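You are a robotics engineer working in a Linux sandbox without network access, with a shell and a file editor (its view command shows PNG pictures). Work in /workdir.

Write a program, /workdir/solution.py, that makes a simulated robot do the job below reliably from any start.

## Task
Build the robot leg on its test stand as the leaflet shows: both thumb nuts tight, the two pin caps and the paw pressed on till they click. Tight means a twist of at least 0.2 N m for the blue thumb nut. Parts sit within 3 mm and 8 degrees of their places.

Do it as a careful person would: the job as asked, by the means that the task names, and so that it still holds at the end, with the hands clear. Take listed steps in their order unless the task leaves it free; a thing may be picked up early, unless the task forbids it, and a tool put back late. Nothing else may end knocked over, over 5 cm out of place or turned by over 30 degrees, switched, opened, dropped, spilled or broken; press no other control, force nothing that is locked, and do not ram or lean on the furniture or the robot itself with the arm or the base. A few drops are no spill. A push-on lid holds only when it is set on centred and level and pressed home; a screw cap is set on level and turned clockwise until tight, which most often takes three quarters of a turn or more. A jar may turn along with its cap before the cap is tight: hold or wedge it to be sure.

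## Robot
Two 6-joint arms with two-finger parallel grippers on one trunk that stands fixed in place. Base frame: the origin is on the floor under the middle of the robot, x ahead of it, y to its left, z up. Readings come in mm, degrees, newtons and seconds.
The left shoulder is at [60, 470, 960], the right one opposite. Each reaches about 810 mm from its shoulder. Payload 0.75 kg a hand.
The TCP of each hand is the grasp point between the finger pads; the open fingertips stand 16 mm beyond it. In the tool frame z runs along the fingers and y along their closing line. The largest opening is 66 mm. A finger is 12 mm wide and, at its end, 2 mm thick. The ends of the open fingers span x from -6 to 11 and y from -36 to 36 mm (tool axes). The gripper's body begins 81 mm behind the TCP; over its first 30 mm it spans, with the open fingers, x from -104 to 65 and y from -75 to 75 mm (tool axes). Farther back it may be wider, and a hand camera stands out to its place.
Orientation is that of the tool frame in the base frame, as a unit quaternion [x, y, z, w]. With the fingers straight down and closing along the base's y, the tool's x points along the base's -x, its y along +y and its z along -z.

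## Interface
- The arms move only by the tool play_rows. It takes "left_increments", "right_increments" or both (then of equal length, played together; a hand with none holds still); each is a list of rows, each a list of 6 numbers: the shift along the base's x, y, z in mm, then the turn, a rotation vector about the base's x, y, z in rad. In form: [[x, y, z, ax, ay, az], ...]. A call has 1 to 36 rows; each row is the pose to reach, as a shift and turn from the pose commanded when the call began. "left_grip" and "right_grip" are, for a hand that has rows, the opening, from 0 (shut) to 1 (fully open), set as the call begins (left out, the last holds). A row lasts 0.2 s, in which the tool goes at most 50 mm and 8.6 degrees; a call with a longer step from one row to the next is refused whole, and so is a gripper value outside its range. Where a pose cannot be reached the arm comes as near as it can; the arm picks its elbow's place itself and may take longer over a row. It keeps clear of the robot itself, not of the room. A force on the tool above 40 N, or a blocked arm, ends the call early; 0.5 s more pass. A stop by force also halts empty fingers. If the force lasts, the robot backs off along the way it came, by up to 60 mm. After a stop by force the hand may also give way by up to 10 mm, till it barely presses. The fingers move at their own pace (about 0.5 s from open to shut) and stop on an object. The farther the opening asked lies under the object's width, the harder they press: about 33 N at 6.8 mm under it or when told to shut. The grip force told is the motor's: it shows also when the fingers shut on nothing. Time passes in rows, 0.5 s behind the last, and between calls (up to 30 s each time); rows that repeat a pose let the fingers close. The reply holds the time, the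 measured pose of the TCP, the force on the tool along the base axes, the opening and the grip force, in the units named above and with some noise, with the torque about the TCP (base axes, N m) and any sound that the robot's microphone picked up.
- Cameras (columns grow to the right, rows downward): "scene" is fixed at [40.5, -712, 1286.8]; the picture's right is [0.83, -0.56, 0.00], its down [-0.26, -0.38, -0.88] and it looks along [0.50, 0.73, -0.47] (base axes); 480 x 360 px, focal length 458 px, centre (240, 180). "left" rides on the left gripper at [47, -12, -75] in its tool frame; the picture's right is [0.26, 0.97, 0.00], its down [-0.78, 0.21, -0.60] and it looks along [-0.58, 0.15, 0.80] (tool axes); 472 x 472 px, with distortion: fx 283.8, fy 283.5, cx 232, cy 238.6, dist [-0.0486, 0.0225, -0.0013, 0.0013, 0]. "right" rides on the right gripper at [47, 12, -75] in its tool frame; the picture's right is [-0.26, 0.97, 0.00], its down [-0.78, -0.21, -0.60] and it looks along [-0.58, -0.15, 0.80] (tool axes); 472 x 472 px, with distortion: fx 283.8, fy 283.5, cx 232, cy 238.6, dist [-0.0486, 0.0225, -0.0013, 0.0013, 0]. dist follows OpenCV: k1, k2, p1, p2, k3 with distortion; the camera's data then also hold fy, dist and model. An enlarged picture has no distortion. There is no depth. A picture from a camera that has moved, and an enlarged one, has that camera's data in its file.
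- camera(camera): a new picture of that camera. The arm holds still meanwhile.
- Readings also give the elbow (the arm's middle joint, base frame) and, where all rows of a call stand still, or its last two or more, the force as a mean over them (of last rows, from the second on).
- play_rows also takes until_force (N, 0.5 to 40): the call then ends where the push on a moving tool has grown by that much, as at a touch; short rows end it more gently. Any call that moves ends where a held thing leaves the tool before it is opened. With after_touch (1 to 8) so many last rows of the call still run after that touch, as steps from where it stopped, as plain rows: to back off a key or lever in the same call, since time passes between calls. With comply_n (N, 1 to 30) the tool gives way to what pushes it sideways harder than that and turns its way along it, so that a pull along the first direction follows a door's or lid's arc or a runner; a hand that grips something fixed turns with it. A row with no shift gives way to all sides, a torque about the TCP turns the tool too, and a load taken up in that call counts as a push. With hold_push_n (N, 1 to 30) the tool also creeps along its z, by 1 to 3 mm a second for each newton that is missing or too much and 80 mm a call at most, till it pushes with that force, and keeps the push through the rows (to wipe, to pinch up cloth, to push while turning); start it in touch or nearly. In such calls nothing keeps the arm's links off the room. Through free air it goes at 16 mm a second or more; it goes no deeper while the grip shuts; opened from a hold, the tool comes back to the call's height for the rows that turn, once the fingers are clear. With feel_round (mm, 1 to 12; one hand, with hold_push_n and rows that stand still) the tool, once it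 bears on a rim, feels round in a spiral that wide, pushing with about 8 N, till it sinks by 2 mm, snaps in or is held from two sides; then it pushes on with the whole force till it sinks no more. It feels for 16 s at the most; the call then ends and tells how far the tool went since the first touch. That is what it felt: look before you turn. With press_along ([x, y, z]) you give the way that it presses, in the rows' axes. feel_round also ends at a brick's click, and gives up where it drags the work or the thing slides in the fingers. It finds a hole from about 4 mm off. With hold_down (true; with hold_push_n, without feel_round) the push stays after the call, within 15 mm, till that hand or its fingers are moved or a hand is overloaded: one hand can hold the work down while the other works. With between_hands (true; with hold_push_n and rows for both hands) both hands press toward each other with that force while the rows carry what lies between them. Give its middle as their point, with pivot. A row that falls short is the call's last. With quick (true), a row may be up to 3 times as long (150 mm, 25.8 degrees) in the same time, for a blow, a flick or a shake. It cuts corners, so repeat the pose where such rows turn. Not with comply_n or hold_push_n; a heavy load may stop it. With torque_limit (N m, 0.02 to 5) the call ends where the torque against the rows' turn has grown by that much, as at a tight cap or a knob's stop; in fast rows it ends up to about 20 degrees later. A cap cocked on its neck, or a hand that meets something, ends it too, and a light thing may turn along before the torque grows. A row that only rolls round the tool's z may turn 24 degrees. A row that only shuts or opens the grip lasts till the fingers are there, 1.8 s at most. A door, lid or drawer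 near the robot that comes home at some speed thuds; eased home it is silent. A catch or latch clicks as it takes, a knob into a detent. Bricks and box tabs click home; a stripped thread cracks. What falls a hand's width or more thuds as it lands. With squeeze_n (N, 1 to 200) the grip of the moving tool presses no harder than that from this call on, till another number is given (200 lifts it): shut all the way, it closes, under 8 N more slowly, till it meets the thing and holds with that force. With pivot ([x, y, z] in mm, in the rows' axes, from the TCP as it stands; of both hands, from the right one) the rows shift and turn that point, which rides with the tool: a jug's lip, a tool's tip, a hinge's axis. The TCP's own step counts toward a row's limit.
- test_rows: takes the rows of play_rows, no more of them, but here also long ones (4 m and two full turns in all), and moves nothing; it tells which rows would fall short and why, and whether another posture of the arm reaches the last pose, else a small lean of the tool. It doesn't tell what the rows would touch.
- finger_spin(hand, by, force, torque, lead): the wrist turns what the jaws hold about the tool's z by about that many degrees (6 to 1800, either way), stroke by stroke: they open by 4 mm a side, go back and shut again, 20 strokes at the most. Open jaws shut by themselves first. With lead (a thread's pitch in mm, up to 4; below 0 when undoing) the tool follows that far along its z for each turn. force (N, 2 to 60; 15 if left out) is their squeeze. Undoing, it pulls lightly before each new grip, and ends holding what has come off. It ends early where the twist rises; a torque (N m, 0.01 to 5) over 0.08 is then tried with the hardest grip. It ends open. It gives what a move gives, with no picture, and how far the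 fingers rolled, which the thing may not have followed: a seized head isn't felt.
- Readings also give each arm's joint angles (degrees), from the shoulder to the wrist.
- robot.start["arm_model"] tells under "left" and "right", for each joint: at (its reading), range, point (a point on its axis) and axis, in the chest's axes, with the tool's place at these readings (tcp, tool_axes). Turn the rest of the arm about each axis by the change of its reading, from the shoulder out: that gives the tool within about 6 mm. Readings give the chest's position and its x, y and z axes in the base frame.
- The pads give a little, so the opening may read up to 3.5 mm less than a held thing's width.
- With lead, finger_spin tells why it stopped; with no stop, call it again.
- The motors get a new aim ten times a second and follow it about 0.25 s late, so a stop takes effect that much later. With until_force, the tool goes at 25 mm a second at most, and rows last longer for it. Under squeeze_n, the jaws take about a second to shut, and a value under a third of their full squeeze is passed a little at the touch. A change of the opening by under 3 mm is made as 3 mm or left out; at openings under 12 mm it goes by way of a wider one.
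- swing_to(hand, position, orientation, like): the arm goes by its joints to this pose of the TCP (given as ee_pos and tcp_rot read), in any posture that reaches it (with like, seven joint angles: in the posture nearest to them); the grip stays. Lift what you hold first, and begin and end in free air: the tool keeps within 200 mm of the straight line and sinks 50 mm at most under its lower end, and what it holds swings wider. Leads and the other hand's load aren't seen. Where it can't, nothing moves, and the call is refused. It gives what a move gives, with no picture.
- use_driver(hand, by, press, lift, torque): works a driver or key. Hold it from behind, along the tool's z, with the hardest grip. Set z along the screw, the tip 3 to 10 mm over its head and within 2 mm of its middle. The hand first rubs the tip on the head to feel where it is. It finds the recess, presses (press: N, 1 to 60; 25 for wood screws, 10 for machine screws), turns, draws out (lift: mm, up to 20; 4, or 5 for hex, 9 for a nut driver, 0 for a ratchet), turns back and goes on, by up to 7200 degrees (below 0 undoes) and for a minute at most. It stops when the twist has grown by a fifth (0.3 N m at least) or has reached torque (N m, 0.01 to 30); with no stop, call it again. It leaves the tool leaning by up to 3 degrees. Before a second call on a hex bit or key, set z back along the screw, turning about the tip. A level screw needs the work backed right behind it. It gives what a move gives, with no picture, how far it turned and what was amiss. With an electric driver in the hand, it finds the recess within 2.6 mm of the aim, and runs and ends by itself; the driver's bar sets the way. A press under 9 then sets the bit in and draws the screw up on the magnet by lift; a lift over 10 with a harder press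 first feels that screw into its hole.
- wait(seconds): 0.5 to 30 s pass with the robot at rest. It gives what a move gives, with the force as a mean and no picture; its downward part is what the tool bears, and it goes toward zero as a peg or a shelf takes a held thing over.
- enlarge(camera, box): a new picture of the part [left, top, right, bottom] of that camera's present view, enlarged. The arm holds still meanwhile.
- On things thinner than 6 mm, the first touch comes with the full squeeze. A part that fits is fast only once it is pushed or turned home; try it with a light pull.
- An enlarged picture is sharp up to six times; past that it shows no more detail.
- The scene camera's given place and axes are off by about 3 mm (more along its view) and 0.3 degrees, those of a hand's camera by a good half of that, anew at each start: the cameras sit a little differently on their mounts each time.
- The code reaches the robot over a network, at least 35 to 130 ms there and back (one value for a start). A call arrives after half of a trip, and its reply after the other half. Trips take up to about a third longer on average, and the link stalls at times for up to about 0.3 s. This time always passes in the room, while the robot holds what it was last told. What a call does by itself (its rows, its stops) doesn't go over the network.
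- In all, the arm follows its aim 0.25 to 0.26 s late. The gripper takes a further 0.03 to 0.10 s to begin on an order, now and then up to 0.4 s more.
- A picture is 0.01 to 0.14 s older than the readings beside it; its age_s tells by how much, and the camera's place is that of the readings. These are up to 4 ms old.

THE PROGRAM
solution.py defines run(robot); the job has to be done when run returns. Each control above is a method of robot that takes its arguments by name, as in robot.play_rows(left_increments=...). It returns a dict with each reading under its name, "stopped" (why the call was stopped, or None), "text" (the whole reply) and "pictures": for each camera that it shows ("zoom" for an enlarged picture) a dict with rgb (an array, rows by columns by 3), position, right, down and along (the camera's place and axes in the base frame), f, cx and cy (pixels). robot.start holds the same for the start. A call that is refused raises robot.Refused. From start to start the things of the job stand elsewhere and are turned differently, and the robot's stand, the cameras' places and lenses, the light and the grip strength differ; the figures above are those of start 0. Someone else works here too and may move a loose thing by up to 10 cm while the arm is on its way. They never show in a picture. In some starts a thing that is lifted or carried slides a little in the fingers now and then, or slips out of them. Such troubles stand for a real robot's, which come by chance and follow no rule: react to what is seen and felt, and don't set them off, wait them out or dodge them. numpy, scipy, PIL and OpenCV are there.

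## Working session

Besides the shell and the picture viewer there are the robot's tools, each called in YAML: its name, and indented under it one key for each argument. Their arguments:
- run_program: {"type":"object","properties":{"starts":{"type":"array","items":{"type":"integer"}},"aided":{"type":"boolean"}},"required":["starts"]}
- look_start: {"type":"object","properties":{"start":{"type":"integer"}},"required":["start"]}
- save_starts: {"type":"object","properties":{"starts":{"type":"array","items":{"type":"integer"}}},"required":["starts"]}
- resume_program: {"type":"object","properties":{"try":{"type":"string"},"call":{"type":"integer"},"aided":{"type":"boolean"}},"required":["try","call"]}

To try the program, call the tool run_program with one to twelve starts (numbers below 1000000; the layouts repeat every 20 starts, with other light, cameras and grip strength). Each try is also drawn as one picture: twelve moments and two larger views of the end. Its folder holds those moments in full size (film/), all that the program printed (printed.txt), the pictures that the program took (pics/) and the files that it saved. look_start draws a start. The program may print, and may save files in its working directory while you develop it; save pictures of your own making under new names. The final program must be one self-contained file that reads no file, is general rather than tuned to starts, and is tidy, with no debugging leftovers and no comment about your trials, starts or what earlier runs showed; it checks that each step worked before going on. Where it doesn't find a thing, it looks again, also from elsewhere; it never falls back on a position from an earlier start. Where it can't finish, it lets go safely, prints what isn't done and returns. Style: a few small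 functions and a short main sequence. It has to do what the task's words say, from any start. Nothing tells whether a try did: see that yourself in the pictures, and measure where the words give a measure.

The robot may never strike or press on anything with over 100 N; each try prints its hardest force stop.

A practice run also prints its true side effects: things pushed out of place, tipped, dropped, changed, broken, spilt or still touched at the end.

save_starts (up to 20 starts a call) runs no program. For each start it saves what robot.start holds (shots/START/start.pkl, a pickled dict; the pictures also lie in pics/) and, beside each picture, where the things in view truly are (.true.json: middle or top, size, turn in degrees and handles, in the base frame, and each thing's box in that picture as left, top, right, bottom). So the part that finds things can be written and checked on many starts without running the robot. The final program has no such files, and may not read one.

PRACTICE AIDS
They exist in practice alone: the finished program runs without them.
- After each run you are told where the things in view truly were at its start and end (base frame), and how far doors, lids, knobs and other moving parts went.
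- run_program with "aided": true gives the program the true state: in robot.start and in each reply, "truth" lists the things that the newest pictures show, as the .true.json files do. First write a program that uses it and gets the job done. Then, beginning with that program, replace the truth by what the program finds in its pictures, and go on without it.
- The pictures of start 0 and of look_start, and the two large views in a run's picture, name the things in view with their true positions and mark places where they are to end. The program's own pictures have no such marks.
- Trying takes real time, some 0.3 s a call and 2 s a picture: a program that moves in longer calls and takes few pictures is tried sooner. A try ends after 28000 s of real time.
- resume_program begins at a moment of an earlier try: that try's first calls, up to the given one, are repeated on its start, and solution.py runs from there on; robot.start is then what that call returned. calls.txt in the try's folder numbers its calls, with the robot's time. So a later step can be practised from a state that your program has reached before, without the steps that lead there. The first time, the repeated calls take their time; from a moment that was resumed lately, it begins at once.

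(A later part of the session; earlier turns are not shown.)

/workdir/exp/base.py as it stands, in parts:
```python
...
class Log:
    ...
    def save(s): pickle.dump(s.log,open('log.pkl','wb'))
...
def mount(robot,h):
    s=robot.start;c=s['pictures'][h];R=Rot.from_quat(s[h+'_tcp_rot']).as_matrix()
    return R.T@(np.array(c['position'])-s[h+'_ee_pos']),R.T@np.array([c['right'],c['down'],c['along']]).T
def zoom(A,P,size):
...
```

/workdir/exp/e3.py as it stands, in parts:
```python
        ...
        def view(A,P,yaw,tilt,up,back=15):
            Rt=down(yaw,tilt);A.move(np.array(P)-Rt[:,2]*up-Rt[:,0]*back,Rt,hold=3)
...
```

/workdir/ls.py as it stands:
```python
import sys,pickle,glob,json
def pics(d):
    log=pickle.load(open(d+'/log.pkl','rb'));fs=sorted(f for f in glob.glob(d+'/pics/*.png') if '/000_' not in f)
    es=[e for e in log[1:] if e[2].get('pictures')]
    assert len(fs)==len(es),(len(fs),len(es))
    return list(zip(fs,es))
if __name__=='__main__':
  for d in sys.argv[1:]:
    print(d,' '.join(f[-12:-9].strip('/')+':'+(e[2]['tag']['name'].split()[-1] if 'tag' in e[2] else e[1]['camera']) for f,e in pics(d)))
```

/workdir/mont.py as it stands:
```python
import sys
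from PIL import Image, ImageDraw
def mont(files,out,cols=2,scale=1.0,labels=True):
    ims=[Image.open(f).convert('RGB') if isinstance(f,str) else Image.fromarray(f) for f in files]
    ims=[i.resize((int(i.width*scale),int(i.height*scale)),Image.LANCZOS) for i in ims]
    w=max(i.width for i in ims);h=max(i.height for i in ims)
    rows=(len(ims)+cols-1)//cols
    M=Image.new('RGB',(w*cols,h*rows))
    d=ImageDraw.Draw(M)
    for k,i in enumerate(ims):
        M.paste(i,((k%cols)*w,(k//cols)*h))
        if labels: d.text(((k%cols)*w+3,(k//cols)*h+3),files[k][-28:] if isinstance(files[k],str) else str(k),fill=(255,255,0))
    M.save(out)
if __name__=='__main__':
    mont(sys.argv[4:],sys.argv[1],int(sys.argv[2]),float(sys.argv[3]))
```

View /workdir/v/a.png

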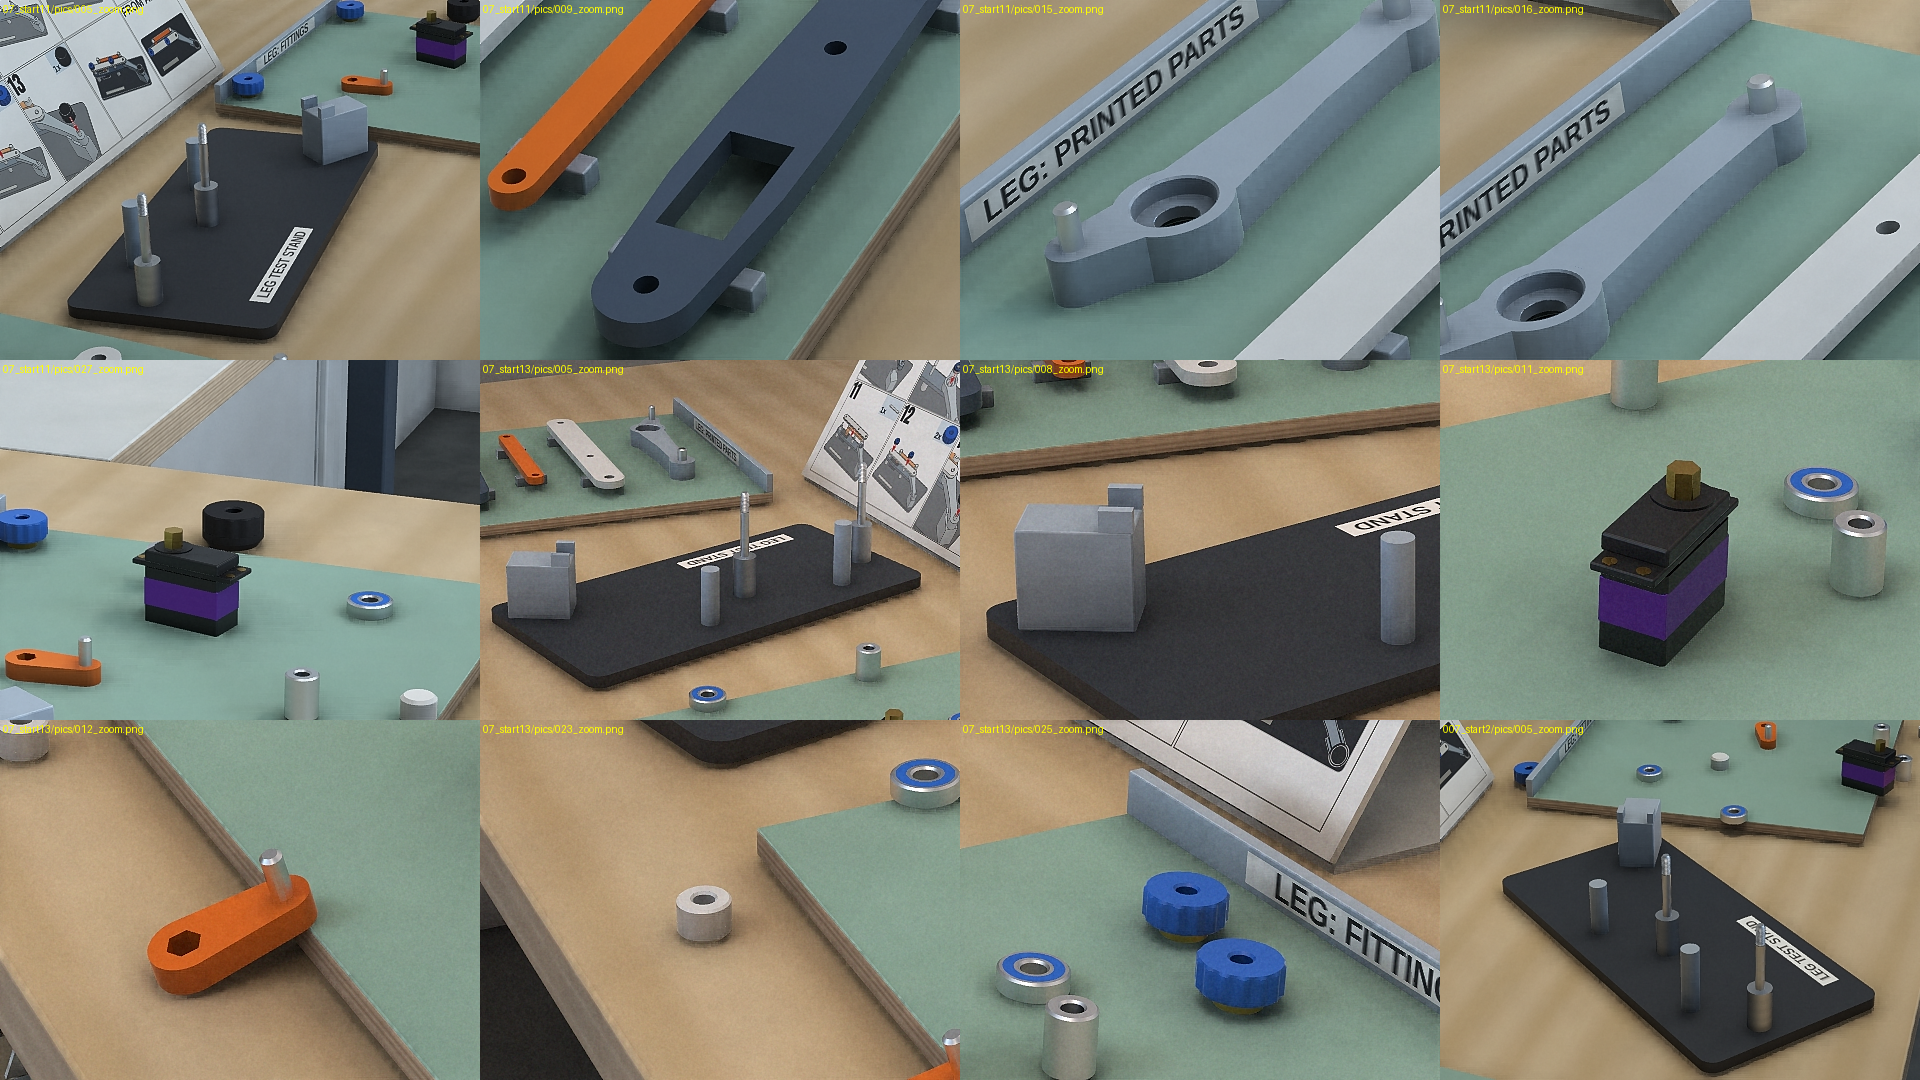

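View /workdir/v/b.png

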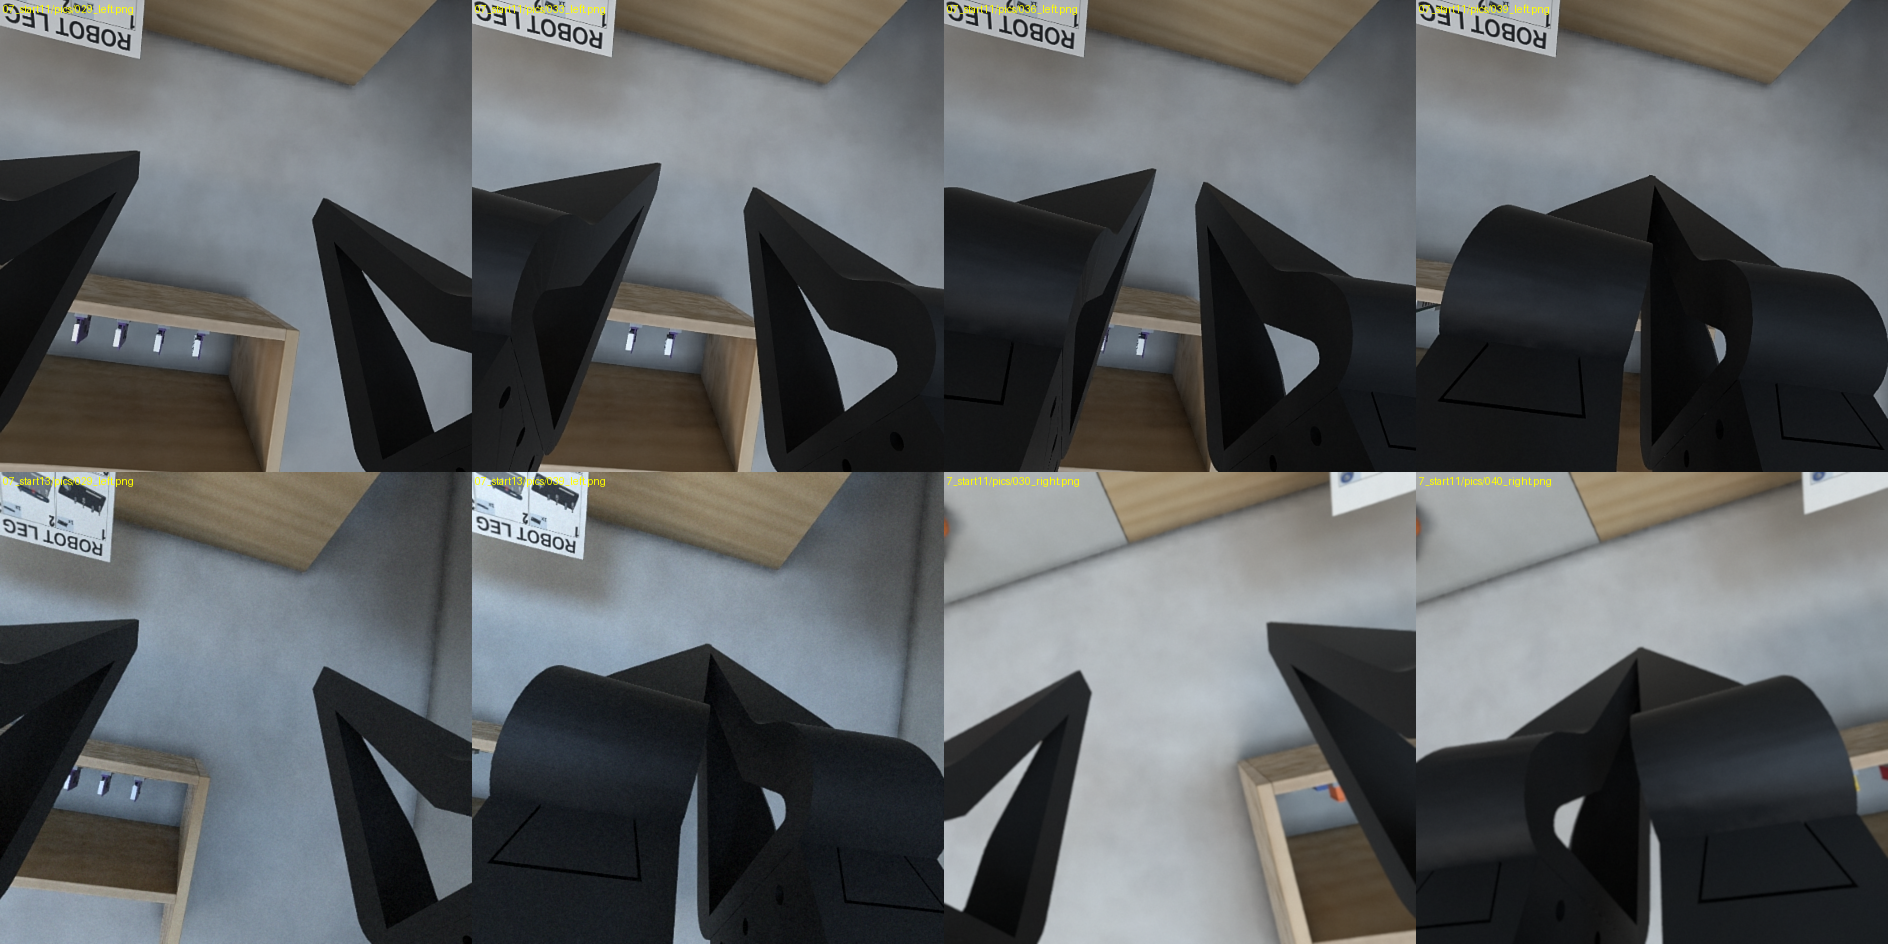

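```bash
cd /workdir
cat > dev.py <<'EOF'
import numpy as np,cv2,json,pickle,glob
from PIL import Image
from scipy.spatial.transform import Rotation as Rot
from ls import pics
from mont import mont
np.set_printoptions(precision=2,suppress=True,linewidth=200)
def load(f):
    c=json.load(open(f[:-4]+'.json'));c['rgb']=np.array(Image.open(f).convert('RGB'));return c
def ortho(c,P,yaw,z,w,h,s=5):
    a=np.radians(yaw);ex=np.array([np.cos(a),np.sin(a),0]);ey=np.array([-np.sin(a),np.cos(a),0])
    X,Y=np.meshgrid(np.arange(-w/2,w/2,1/s),np.arange(h/2,-h/2,-1/s))
    W=np.array([P[0],P[1],z])+X[...,None]*ex+Y[...,None]*ey-c['position']
    C=W@np.array([c['right'],c['down'],c['along']]).T
    im=cv2.remap(c['rgb'],(C[...,0]/C[...,2]*c['f']+c['cx']-.5).astype('f4'),(C[...,1]/C[...,2]*c['f']+c['cy']-.5).astype('f4'),cv2.INTER_CUBIC)
    return im
def grid(im,w,h,s=5):
    o=im.copy()
    for x in range(int(np.ceil(-w/20))*10,int(w/2)+1,10):
        cv2.line(o,(int((x+w/2)*s),0),(int((x+w/2)*s),im.shape[0]),(255,255,0),1)
    for y in range(int(np.ceil(-h/20))*10,int(h/2)+1,10):
        cv2.line(o,(0,int((h/2-y)*s)),(im.shape[1],int((h/2-y)*s)),(255,255,0),1)
    o=(o*.25+im*.75).astype('u1')
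    for x in range(int(np.ceil(-w/40))*20,int(w/2)+1,20): cv2.putText(o,str(x),(int((x+w/2)*s),10),0,.4,(255,0,0))
    for y in range(int(np.ceil(-h/40))*20,int(h/2)+1,20): cv2.putText(o,str(y),(0,int((h/2-y)*s)),0,.4,(255,0,0))
    return o
EOF
python3 - <<'EOF'
from dev import *
def O(d,name,z,w,h,dy=0):
    ims=[]
    for f,e in pics(d):
        t=e[2].get('tag')
        if t and name in t['name']: ims.append(ortho(load(f),t['centre'],t['yaw']+dy,z,w,h))
    o=ims[0]
    for i in ims[1:]: m=cv2.erode((i.max(2)>0).astype('u1'),np.ones((9,9)))>0;o[m]=i[m]
    return grid(o,w,h)
a=np.vstack([O('runs/007_start13','stand',750,300,160),O('runs/007_start11','stand',750,300,160)])
Image.fromarray(a).save('v/a.png')
a=np.vstack([O('runs/007_start11','frame',767,220,50),O('runs/007_start11','rod',765,220,30),O('runs/007_start11','cover',765,220,40),O('runs/007_start11','shin',767,220,50,-40)])
Image.fromarray(a).save('v/b.png')
EOF
```

```text
(no output)
```

View /workdir/v/a.png

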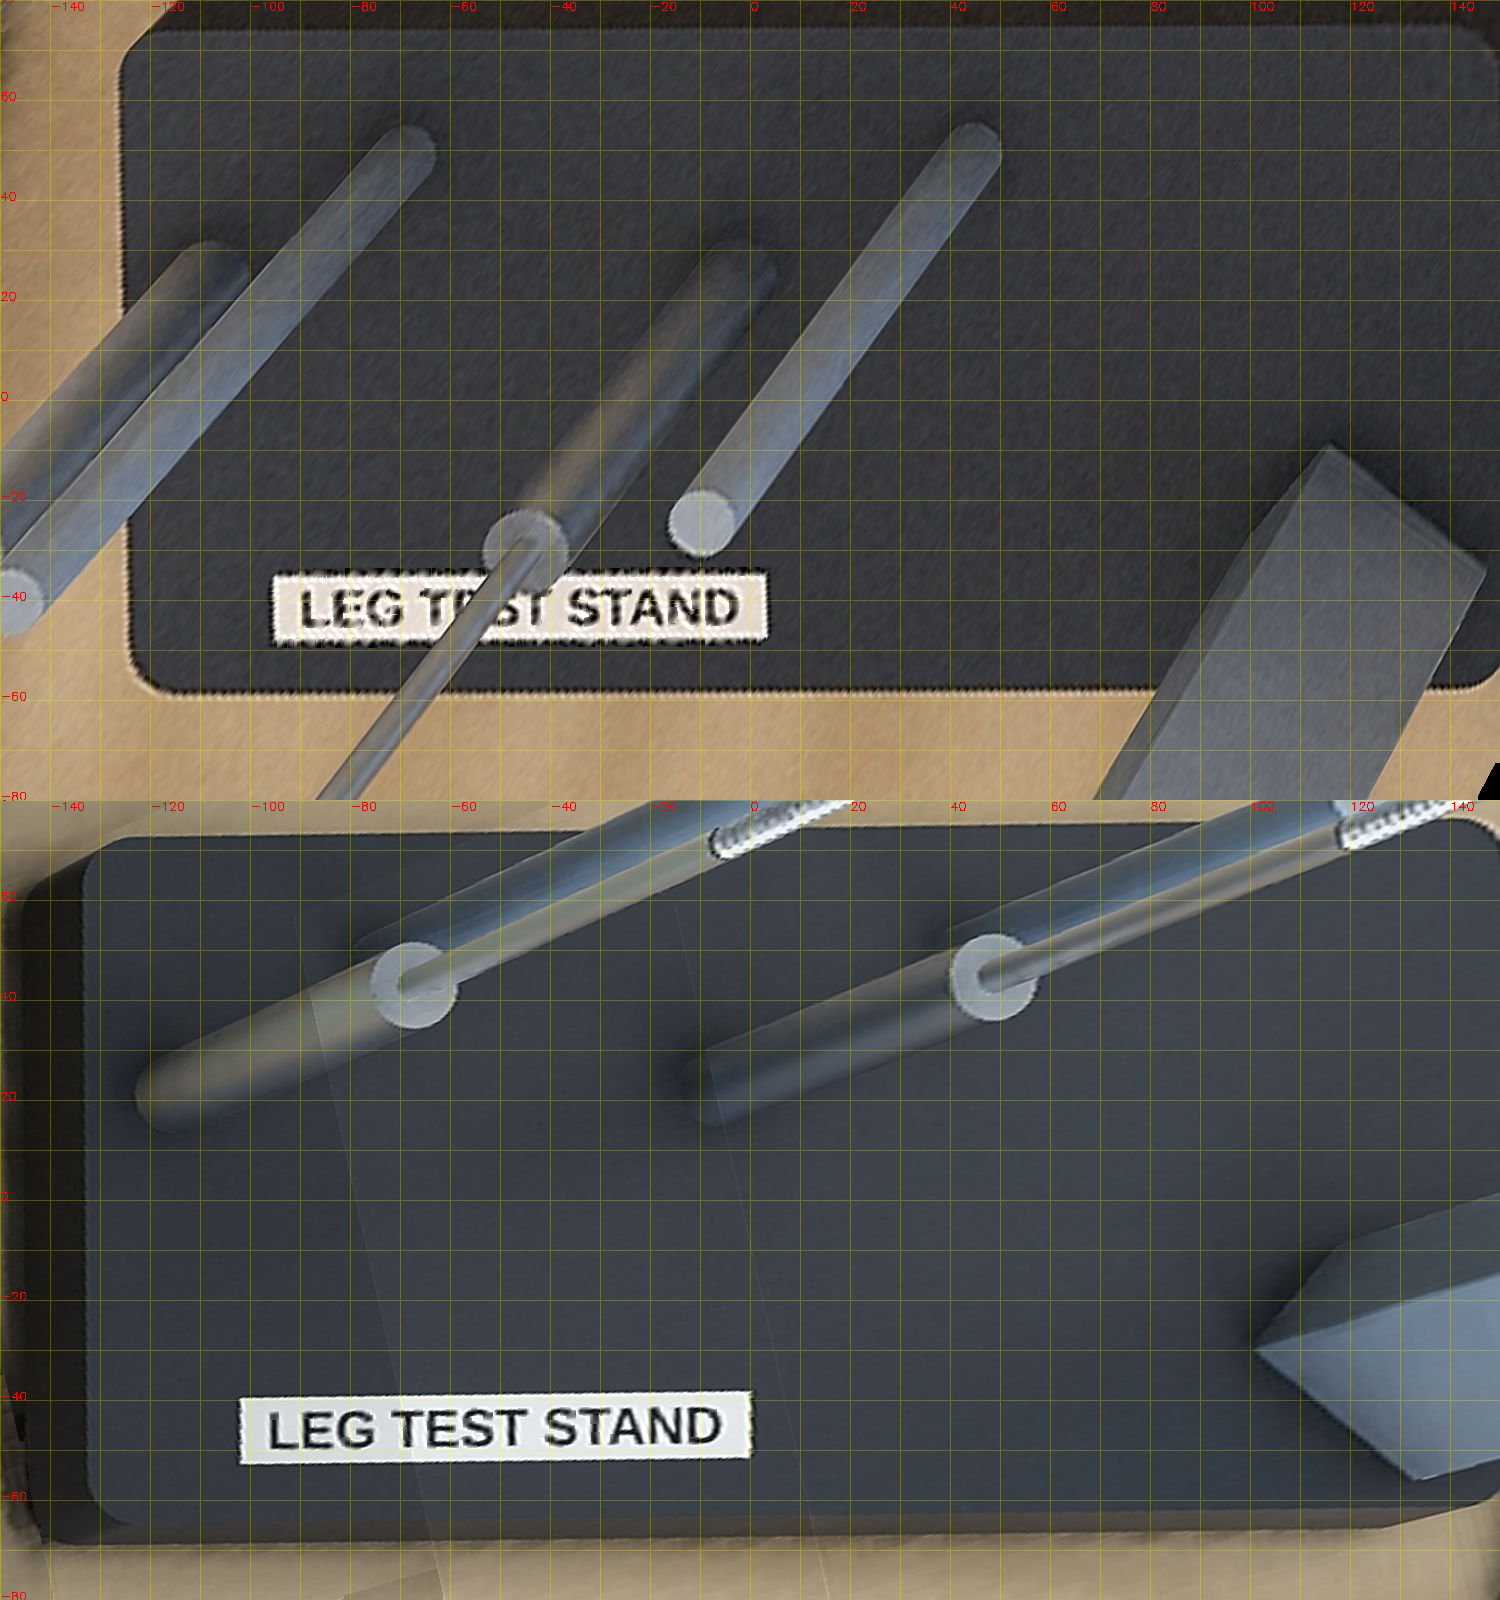

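View /workdir/v/b.png

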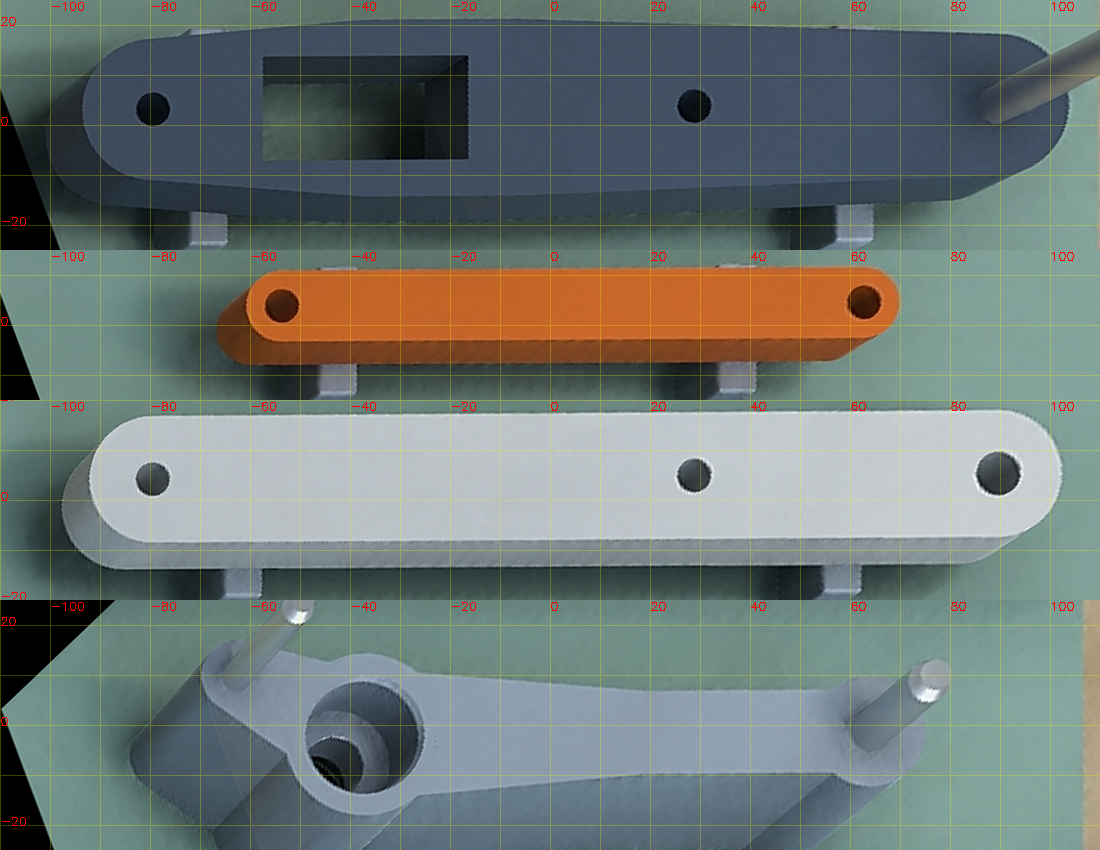

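```bash
cd /workdir; python3 - <<'EOF'
import json,collections
S=collections.defaultdict(collections.Counter)
for s in range(20):
    for c in ['scene','left','right']:
        for t in json.load(open(f'shots/{s}/pics/000_{c}.true.json'))['things']:
            S[t['name']][tuple(t['size'])]+=1
for k,v in S.items(): print(k,dict(v))
from dev import *
for d in glob.glob('runs/00[367]*'):
  for n,k,r in pickle.load(open(d+'/log.pkl','rb')):
    for t in r.get('truth',[]):
        if t['name'] not in S: print(d,t); S[t['name']]=1
EOF
```

```text
leg test stand {(280.0, 136.0, 84.0): 60}
dark thigh frame {(195.0, 35.0, 34.0): 60}
purple knee servo {(54.0, 20.0, 44.0): 60}
orange crank {(28.0, 42.0, 21.0): 60}
small knee bearing {(22.0, 22.0, 7.0): 120}
pale shin {(106.0, 108.0, 28.0): 60}
orange link rod {(129.0, 14.0, 6.0): 60}
aluminium spacer {(15.0, 15.0, 20.0): 120}
white thigh cover {(192.0, 25.0, 6.0): 60}
white pin cap {(16.0, 16.0, 11.0): 120}
blue thumb nut {(26.0, 26.0, 15.0): 120}
black rubber paw {(32.0, 32.0, 18.0): 60}
```

```bash
cd /workdir; mkdir -p src; cat > src/a_geo.py <<'EOF'
import itertools

import cv2
import numpy as np
from scipy.spatial import ConvexHull
from scipy.spatial.transform import Rotation

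# ---------------------------------------------------------------- poses (4 x 4, mm)

X, Y, Z = np.eye(3)
DEG = np.pi / 180
norm = np.linalg.norm
inv = np.linalg.inv


def unit(v):
    return v / (norm(v, axis=-1, keepdims=True) + 1e-12)


def pose(p=(0, 0, 0), R=np.eye(3)):
    T = np.eye(4)
    T[:3, :3], T[:3, 3] = R, p
    return T


def rot(vector):
    return cv2.Rodrigues(np.array(vector, float))[0]


def rotvec(R):
    return Rotation.from_matrix(R[:3, :3]).as_rotvec()


def flat(x, y, z, yaw=0):
    return pose((x, y, z), rot(Z * yaw * DEG))


def yaw_of(T):
    return np.arctan2(T[1, 0], T[0, 0]) / DEG


def apply(T, points):
    return np.asarray(points, float) @ T[:3, :3].T + T[:3, 3]


def moved(T, step):
    """T shifted and turned about its own origin, both along the outer axes."""
    return pose(T[:3, 3] + step[:3], rot(step[3:]) @ T[:3, :3])


def gap(A, B):
    """The step that moves B to A."""
    return np.r_[A[:3, 3] - B[:3, 3], rotvec(A[:3, :3] @ B[:3, :3].T)]


def swing(a, b):
    """The least turn that takes direction a to b."""
    axis = np.cross(a, b)
    return rot(unit(axis if norm(axis) > 1e-9 else np.cross(a, [.6, .8, 0])) * np.arctan2(norm(axis), a @ b))


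# ---------------------------------------------------------------- shapes


def ring(r, z, x=0, y=0, n=36, start=0):
    a = np.arange(n) * 2 * np.pi / n + start * DEG
    return np.c_[x + r * np.cos(a), y + r * np.sin(a), np.full(n, z)]


def lathe(profile, x=0, y=0, n=36):
    return np.vstack([ring(r, z, x, y, n) for r, z in profile])


def pin(r, z0, z1, x=0, y=0, chamfer=1):
    return lathe([(r, z0), (r, z1 - chamfer), (r - chamfer, z1)], x, y, 24)


def rect(x0, x1, y0, y1, z=0):
    return np.array([(x0, y0, z), (x1, y0, z), (x1, y1, z), (x0, y1, z)], float)


def slab(z0, z1, *outlines):
    outline = np.vstack(outlines) * [1, 1, 0]
    return np.vstack([outline + Z * z0, outline + Z * z1])


class Shape:
    """Convex solids and closed lines drawn on them, with points sampled along all their edges."""

    def __init__(self, solids, lines=(), spacing=1.0, unseen=()):
        self.solids = [np.array(s, float) for s in [*solids, *unseen]]
        hulls = [ConvexHull(s) for s in self.solids]
        self.planes = [np.unique(h.equations.round(5), axis=0) for h in hulls]
        self.balls = np.array([[*s.mean(0), norm(s - s.mean(0), axis=1).max()] for s in self.solids])
        self.corners = np.vstack([s[h.vertices] for s, h in zip(self.solids, hulls)])
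        self.middle = (self.corners.min(0) + self.corners.max(0)) / 2
        self.radius = norm(self.corners - self.middle, axis=1).max()
        vertices, edges = [], []
        for points, hull in zip(self.solids[:len(solids)], hulls):
            for f, k in itertools.product(range(len(hull.simplices)), range(3)):
                normals = hull.equations[[f, hull.neighbors[f, k]], :3]
                if f < hull.neighbors[f, k] and normals[0] @ normals[1] < .9999:
                    edges.append([*np.delete(hull.simplices[f], k) + len(vertices), *normals.ravel(), 0])
            vertices.extend(points)
        for points, normal in lines:
            n = len(points)
            edges += [[len(vertices) + i, len(vertices) + (i + 1) % n, *normal, *normal, 1] for i in range(n)]
            vertices.extend(points)
        vertices, edges = np.array(vertices), np.array(edges)
        ends = edges[:, :2].astype(int)
        count = np.ceil(norm(vertices[ends[:, 1]] - vertices[ends[:, 0]], axis=1) / spacing).astype(int)
        share = np.concatenate([(np.arange(n) + .5) / n for n in count])[:, None]
        edges, ends = np.repeat(edges, count, 0), np.repeat(ends, count, 0)
        a, b, n1, n2 = vertices[ends[:, 0]], vertices[ends[:, 1]], edges[:, 2:5], edges[:, 5:8]
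        points = a + share * (b - a)
        keep = ~self.inside(points, -.1)
        for out, face in ((n1, n2), (n2, n1)):
            along = unit(out - face * np.sum(out * face, 1, keepdims=True))
            flush = self.inside(points + .3 * along - .05 * face) & ~self.inside(points + .3 * along + .05 * face)
            keep &= ~flush | (edges[:, 8] > 0)
        self.points, self.tangents, self.n1, self.n2 = points[keep], unit(b - a)[keep], n1[keep], n2[keep]
        self.crease = ((np.sum(n1 * n2, 1) < .9) | (edges[:, 8] > 0))[keep]
        self.vertices, self.ends, self.share = vertices, ends[keep], share[keep]  # DEV

    def distance(self, points):
        """A lower bound of each point's distance from the shape; negative inside."""
        return np.min([(points @ p[:, :3].T + p[:, 3]).max(1) for p in self.planes], axis=0)

    def inside(self, points, margin=0.):
        return self.distance(points) < margin

    def hides(self, points, eye, margin):
        """Which points cannot be seen from the eye, with the solids grown by the margin."""
        hidden = np.zeros(len(points), bool)
        rays = unit(points - eye)
        for planes, ball in zip(self.planes, self.balls):
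            near = np.flatnonzero(~hidden & (norm(np.cross(rays, ball[:3] - eye), axis=1) < ball[3] + 2 * abs(margin)))
            start = points[near] @ planes[:, :3].T + planes[:, 3] - margin
            slope = planes[:, :3] @ eye + planes[:, 3] - margin - start
            t = -start / np.where(abs(slope) < 1e-9, 1e-9, slope)
            enter = np.where(slope <= -1e-9, t, 0).max(1, initial=0)
            hidden[near] = enter < np.where(slope > -1e-9, t, 1).min(1, initial=1)
        return hidden

    def outline(self, eye):
        """Indices of the edge points that face the eye."""
        to_eye = eye - self.points
        f1, f2 = np.sum(self.n1 * to_eye, 1) > 0, np.sum(self.n2 * to_eye, 1) > 0
        return np.flatnonzero((f1 != f2) | (self.crease & f1))

EOF
cat > src/c_fit.py <<'EOF'

# ---------------------------------------------------------------- fitting shapes to pictures


class View:
    """A picture without distortion, its camera's pose, and what is known to stand in front of things."""

    def __init__(self, picture, T, screens=()):
        self.rgb, self.T, self.screens = np.asarray(picture["rgb"]), T, list(screens)
        self.f, self.centre = picture["f"], np.array([picture["cx"], picture["cy"]]) - .5
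        self.size = np.array(self.rgb.shape[1::-1])
        self.blurred = {}

    def project(self, points):
        c = apply(inv(self.T), points)
        return c[..., :2] / np.maximum(c[..., 2:], 1) * self.f + self.centre, c

    def rays(self, pixels):
        d = (np.asarray(pixels, float) - self.centre) / self.f
        return np.concatenate([d, np.ones_like(d[..., :1])], -1) @ self.T[:3, :3].T

    def on_level(self, pixels, z):
        d = self.rays(pixels)
        return self.T[:3, 3] + d * (z - self.T[2, 3]) / np.minimum(d[..., 2:], -1e-3)

    def sample(self, pixels, blur=1.):
        if blur not in self.blurred:
            self.blurred[blur] = cv2.GaussianBlur(np.sqrt(self.rgb.astype("f4") + 12), (0, 0), blur)
        return cv2.remap(self.blurred[blur], pixels.astype("f4"), None, cv2.INTER_LINEAR, borderMode=cv2.BORDER_REPLICATE)

    def shows(self, points, screens=(), border=4):
        pixels, c = self.project(points)
        seen = (c[:, 2] > 15) & (pixels > border).all(1) & (pixels < self.size - 1 - border).all(1)
        for shape, T, margin in [*screens, *self.screens]:
            back = inv(T)
            seen[seen] = ~shape.hides(apply(back, points[seen]), apply(back, self.T[:3, 3]), margin)
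        return seen


class Edges:
    """For each edge point of a shape that a view shows, the colour steps found across it."""

    def __init__(self, view, shape, T, reach, screens=(), most=500):
        index = shape.outline(apply(inv(T), view.T[:3, 3]))
        index = index[view.shows(apply(T, shape.points[index]), [(shape, T, -.1), *screens])]
        self.index = index = index[::len(index) // most + 1]
        self.view, self.local = view, shape.points[index]
        points = apply(T, self.local)
        self.pixels, c = view.project(points)
        along = unit(view.project(points + shape.tangents[index] @ T[:3, :3].T * .1)[0] - self.pixels)
        self.normals = along[:, ::-1] * [1, -1]
        self.scale = view.f / c[:, 2]
        self.offsets = self.weights = np.zeros((0, 5))
        if not len(index):
            return
        pixels = reach * np.median(self.scale)
        step = int(np.clip(pixels // 12 + 1, 1, 6))
        across = np.arange(-int(pixels / step) - 4, int(pixels / step) + 5) * step
        line = self.pixels[:, None] + across[:, None] * self.normals[:, None]
        profile = sum(view.sample(line + s * step * along[:, None], .7 * step) for s in (-2, 0, 2)) / 3
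        slope = norm(profile[:, 2:] - profile[:, :-2], axis=2)
        left, mid, right = slope[:, :-2], slope[:, 1:-1], slope[:, 2:]
        floor = np.percentile(slope, 25, axis=1, keepdims=True)
        peak = np.where((mid > left) & (mid >= right), np.maximum(mid - floor - .08, 0), 0)
        place = across[2:-2] + step * .5 * (left - right) / np.minimum(left + right - 2 * mid, -1e-6)
        best = np.argsort(-peak, axis=1)[:, :5]
        self.offsets = np.take_along_axis(place, best, 1)
        strength = np.take_along_axis(peak, best, 1)
        self.weights = strength / (strength + .5)

    def match(self, T, tolerance):
        """Misses (mm), their weights and their change with a step of T."""
        points = apply(T, self.local)
        pixels, c = self.view.project(points)
        shift = np.sum((pixels - self.pixels) * self.normals, 1)
        misses = (self.offsets - shift[:, None]) / self.scale[:, None]
        width = np.maximum(tolerance, 1 / self.scale)[:, None]
        weights = self.weights / (1 + (misses / width) ** 2) ** 2
        pick = np.arange(len(points)), weights.argmax(1)
        across = np.c_[self.normals, -np.sum(self.normals * c[:, :2], 1) / c[:, 2]] @ self.view.T[:3, :3].T
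        return misses[pick], weights[pick], np.c_[across, np.cross(points - T[:3, 3], across)]


def spread(shift, turn):
    """Information matrix of a pose known to so many mm and degrees (one number or three each)."""
    return np.diag(np.r_[np.ones(3) * shift, np.ones(3) * turn * DEG] ** -2.)


class Fit:
    """The pose near a guess at which a shape's edges lie best on those of the views."""

    def __init__(self, shape, guess, views, prior, reach=4., screens=(), finest=.15, anchor=None):
        self.T = guess
        anchor = guess if anchor is None else anchor
        while True:
            edges = [Edges(view, shape, self.T, reach, screens) for view in views]
            for tolerance in np.array([.6, .5, .4, .3]) * reach:
                misses, weights, slopes = map(np.concatenate, zip(*[e.match(self.T, tolerance) for e in edges]))
                noise = np.concatenate([np.maximum(tolerance, 1.5 / e.scale) for e in edges])
                pull = slopes.T * weights / noise ** 2 / 2
                self.information = pull @ slopes
                self.T = moved(self.T, np.linalg.solve(self.information + prior, pull @ misses + prior @ gap(anchor, self.T)))
            if reach * .3 <= finest:
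                break
            reach = max(reach / 2, finest / .3 - 1e-9)
        self.count = len(weights)
        self.score = weights.sum() / (len(weights) + 10)

EOF
cat > models_dev.py <<'EOF'
exec(open('/workdir/src/a_geo.py').read());exec(open('/workdir/src/c_fit.py').read())
P0=dict(
 mid=107,knee=167.3,px=-12,py=26,shaft=52.3,beam=-40,
 s_x0=-17.5,s_x1=262.5,s_y0=-84,s_y1=52,s_r=8,s_t=8,s_lx0=13.5,s_lx1=114,s_ly0=-73,s_ly1=-60,s_pr=8,s_ph=36,s_sr=3,s_sh=84,s_rr=6,s_rh=50,s_rh2=47,
 s_b0=69,s_b1=110,s_bw=12,s_bh=47,s_f0=70,s_f1=80,s_fw=9,s_fh=54,
 f_t=8,f_r0=14,f_r1=14,f_w=17.5,f_w0=42,f_w1=75,f_h=3.3,f_p0=22,f_p1=62.5,f_pw=10.3,f_pr=4,f_ph=34,f_pc=1,
 r_r=7,r_t=6,r_h=3.3,c_r=12.5,c_t=6,c_h=3.3,c_h2=4.4,
 n_t=16,n_r=16,n_pk=11.4,n_l=7,n_lw=10,n_w0=13.5,n_w1=8,n_wx=55,n_len=100,n_fr=10.5,n_pr=3,n_ph=28,n_qr=4,n_qh=25,n_pc=1,n_qc=1,n_in=6,n_d=5,
 v_l=20.2,v_w=10,v_h=36,v_fl=27,v_fw=9.3,v_f0=27,v_f1=29.5,v_sh=10,v_hr=4.6,v_top=44,v_dx=24,v_dy=5,v_dr=2.2,v_p0=8,v_p1=24,v_ha=0,
 k_r0=9,k_r1=7,k_t=8,k_hr=4.9,k_pr=3,k_ph=21,k_pc=1,k_ha=0,
 b_r=11,b_c=.7,b_h=7,b_o=9.2,b_i=5.8,b_b=4.8,
 a_r=7.5,a_c=.8,a_h=20,a_b=4,
 p_r=8,p_c=1.4,p_h=11,p_b=3.6,
 t_r=12.7,t_h=15,t_z=5,t_cr=8,t_b=3.5,t_c=1,
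 w_r=16,w_h=18,w_t=13,w_z=14,w_b=4.6,w_r0=15.5,
 L_x=105,L_y=120,L_t=11,L_rw=4,L_rh=26, R_x=120,R_y=140,R_rw=4,R_rh=26,
)
def along(p,pts): return apply(flat(0,0,0,p['beam']),pts)
def spec(name,p):
    g=type('G',(),p)
    if name=='stand':
        K=flat(g.knee,0,0,g.beam)
        return ([slab(0,g.s_t,*[ring(g.s_r,0,x,y) for x in(g.s_x0+g.s_r,g.s_x1-g.s_r) for y in(g.s_y0+g.s_r,g.s_y1-g.s_r)]),
          *[slab(g.s_t,g.s_ph,ring(g.s_pr,0,x)) for x in(0,g.mid)],*[pin(g.s_sr,g.s_ph,g.s_sh,x,0,.8) for x in(0,g.mid)],
          slab(g.s_t,g.s_rh,ring(g.s_rr,0,g.shaft+g.px,g.py)),slab(g.s_t,g.s_rh2,ring(g.s_rr,0,g.knee+g.px,g.py)),
          apply(K,slab(g.s_t,g.s_bh,rect(g.s_b0,g.s_b1,-g.s_bw,g.s_bw))),
          *[apply(K,slab(g.s_bh,g.s_fh,rect(g.s_f0,g.s_f1,s*g.s_fw,s*g.s_bw))) for s in(1,-1)]],
          [(rect(g.s_lx0,g.s_lx1,g.s_ly0,g.s_ly1,g.s_t),Z)],2.)
    if name=='frame':
        return ([slab(0,g.f_t,ring(g.f_r0,0),ring(g.f_r1,0,g.knee),rect(g.f_w0,g.f_w1,-g.f_w,g.f_w)),pin(g.f_pr,g.f_t,g.f_ph,g.knee,0,g.f_pc)],
          [(ring(g.f_h,g.f_t,x,n=20),Z) for x in(0,g.mid)]+[(rect(g.f_p0,g.f_p1,-g.f_pw,g.f_pw,g.f_t),Z)],1.5)
    if name=='rod':
        l=g.knee-g.shaft
        return [slab(0,g.r_t,ring(g.r_r,0),ring(g.r_r,0,l))],[(ring(g.r_h,g.r_t,x,n=20),Z) for x in(0,l)],1.5
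    if name=='cover':
        return [slab(0,g.c_t,ring(g.c_r,0),ring(g.c_r,0,g.knee))],[(ring(r,g.c_t,x,n=20),Z) for r,x in((g.c_h,0),(g.c_h,g.mid),(g.c_h2,g.knee))],1.5
    if name=='shin':
        K=flat(0,0,0,g.beam);fx,fy,_=apply(K,[g.n_len,0,0])
        return ([slab(0,g.n_t,ring(g.n_r,0)),slab(0,g.n_t,ring(g.n_lw,0),ring(g.n_l,0,g.px,g.py)),
           apply(K,slab(0,g.n_t,rect(0,.1,-g.n_w0,g.n_w0),rect(g.n_wx-.1,g.n_wx,-g.n_w1,g.n_w1))),apply(K,slab(0,g.n_t,rect(g.n_wx-1,g.n_len,-g.n_w1,g.n_w1))),
           slab(0,g.n_t,ring(g.n_fr,0,fx,fy)),pin(g.n_pr,g.n_t,g.n_ph,g.px,g.py,g.n_pc),pin(g.n_qr,g.n_t,g.n_qh,fx,fy,g.n_qc)],[(ring(g.n_pk,g.n_t),Z)],1.5)
    if name=='servo':
        return ([slab(0,g.v_h,rect(-g.v_l,g.v_l,-g.v_w,g.v_w)),slab(g.v_f0,g.v_f1,rect(-g.v_fl,g.v_fl,-g.v_fw,g.v_fw)),slab(g.v_h,g.v_top,ring(g.v_hr,0,g.v_sh,n=6,start=g.v_ha))],
           [(ring(g.v_dr,g.v_f1,x*g.v_dx,y*g.v_dy,16),Z) for x in(1,-1) for y in(1,-1)]
           +[(rect(-g.v_l,g.v_l,g.v_p0,g.v_p1,s*g.v_w)[:,[0,2,1]],s*Y) for s in(1,-1)]+[(rect(-g.v_w,g.v_w,g.v_p0,g.v_p1,s*g.v_l)[:,[2,0,1]],s*X) for s in(1,-1)],1.)
    if name=='crank':
        return [slab(0,g.k_t,ring(g.k_r0,0),ring(g.k_r1,0,g.px,g.py)),pin(g.k_pr,g.k_t,g.k_ph,g.px,g.py,g.k_pc)],[(ring(g.k_hr,g.k_t,n=6,start=g.k_ha),Z)],1.
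    if name=='bearing':
        return [lathe([(g.b_r-g.b_c,0),(g.b_r,g.b_c),(g.b_r,g.b_h-g.b_c),(g.b_r-g.b_c,g.b_h)])],[(ring(r,z),n) for r in(g.b_o,g.b_i,g.b_b) for z,n in((g.b_h,Z),(0,-Z))],2.
    if name=='spacer':
        return [lathe([(g.a_r-g.a_c,0),(g.a_r,g.a_c),(g.a_r,g.a_h-g.a_c),(g.a_r-g.a_c,g.a_h)])],[(ring(g.a_b,g.a_h),Z),(ring(g.a_b,0),-Z)],1.
    if name=='cap':
        return [lathe([(g.p_r,0),(g.p_r,g.p_h-g.p_c),(g.p_r-g.p_c,g.p_h)])],[(ring(g.p_b,0),-Z)],1.
    if name=='nut':
        return [lathe([(g.t_r,g.t_z),(g.t_r,g.t_h-g.t_c),(g.t_r-g.t_c,g.t_h)]),slab(0,g.t_z,ring(g.t_cr,0))],[(ring(g.t_b,g.t_h),Z),(ring(g.t_b,0),-Z)],1.5
    if name=='paw':
        return [lathe([(g.w_r0,0),(g.w_r,g.w_z),(g.w_t,g.w_h)])],[(ring(g.w_b,0),-Z)],1.5
    if name in 'LR':
        x,y,w,h=[p[name+k] for k in('_x','_y','_rw','_rh')]
        return [slab(0,g.L_t,rect(-x,x,-y,y)),slab(g.L_t,h,rect(-x,x,y-w,y))],[],4.
def verts(name,p):
    s,l,_=spec(name,p);return np.vstack(list(s)+[a for a,n in l])
def build(name,p): return Shape(*spec(name,p))
def campose(c): return pose(c['position'],np.array([c['right'],c['down'],c['along']]).T)
def ortho_n(T):
    u,_,v=np.linalg.svd(T[:3,:3]);return pose(T[:3,3],u@v)
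def truthpose(t,sh):
    R=rot(Z*t['yaw']*DEG);return pose(np.array(t['centre'])-R@sh.middle,R)
def draw(view,items,s=2):
    im=cv2.resize(view.rgb,None,fx=s,fy=s,interpolation=cv2.INTER_CUBIC)
    for k,(sh,T) in enumerate(items):
        e=Edges(view,sh,T,.5,[(a,b,-.1) for j,(a,b) in enumerate(items) if j!=k],most=3000)
        if not len(e.index): continue
        m,w,_=e.match(T,.15)
        for u,ww in zip(e.pixels,w): cv2.circle(im,tuple(np.round((u*s+(s-1)/2)*16).astype(int)),14,(0,255,0) if ww>.25 else (255,0,0),-1,cv2.LINE_AA,4)
    return im
EOF
python3 - <<'EOF'
from dev import *
from models_dev import *
import time
ims=[]
for d,idx in [('runs/007_start13',[5,11,25]),('runs/007_start11',[5,9,15]),('runs/007_start2',[5,10,16])]:
    P={int(f.split('/')[-1][:3]):(f,e) for f,e in pics(d)}
    for i in idx:
        f,e=P[i];t=e[2]['tag'];n=t['name'].split()[-1];c=load(f);v=View(c,ortho_n(campose(c)));t0=time.time();sh=build(n,P0);t1=time.time()
        T=truthpose(t,sh);F=Fit(sh,T,[v],spread(8,1),12);print(n,len(sh.points),gap(F.T,T)*[1,1,1,57,57,57],F.score,F.count,t1-t0,time.time()-t1)
        ims.append(draw(v,[(sh,F.T)]))
mont(ims,'v/a.png',3,.66)
EOF
```

```text
stand 5484 [-3.15  5.36 -5.15 -0.11 -0.15  0.11] 0.5379225016719128 479 0.060117483139038086 0.027540922164916992
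servo 1076 [-2.27  3.52 -5.54  0.38 -0.14  0.37] 0.3313975331394598 317 0.0036482810974121094 0.02125239372253418
nut 720 [-4.44  0.91 -3.02  0.4  -0.03  0.02] 0.3002430633160055 220 0.008108139038085938 0.017502784729003906
stand 5484 [ 1.48  0.21  6.33 -0.23  0.05  0.49] 0.4334962461354202 454 0.045092105865478516 0.026253700256347656
frame 1426 [ 0.83 -0.74  3.54 -0.14 -0.07  0.24] 0.6473094744520993 468 0.007851362228393555 0.02333831787109375
shin 1803 [ 4.51 -3.25 -0.33 -0.3  -0.78  0.2 ] 0.2858117856805363 259 0.021393775939941406 0.02091240882873535
stand 5484 [ 3.31 -1.41  4.99 -0.33 -0.23  0.05] 0.493920153750367 492 0.04677629470825195 0.025699138641357422
frame 1426 [ 3.17 -1.92  0.7  -0.35 -0.45  0.23] 0.6090844955645429 378 0.007852792739868164 0.020139694213867188
shin 1803 [ 2.91  0.4   3.04 -0.6  -0.33  0.23] 0.31784225642263436 265 0.022050142288208008 0.021027803421020508
```

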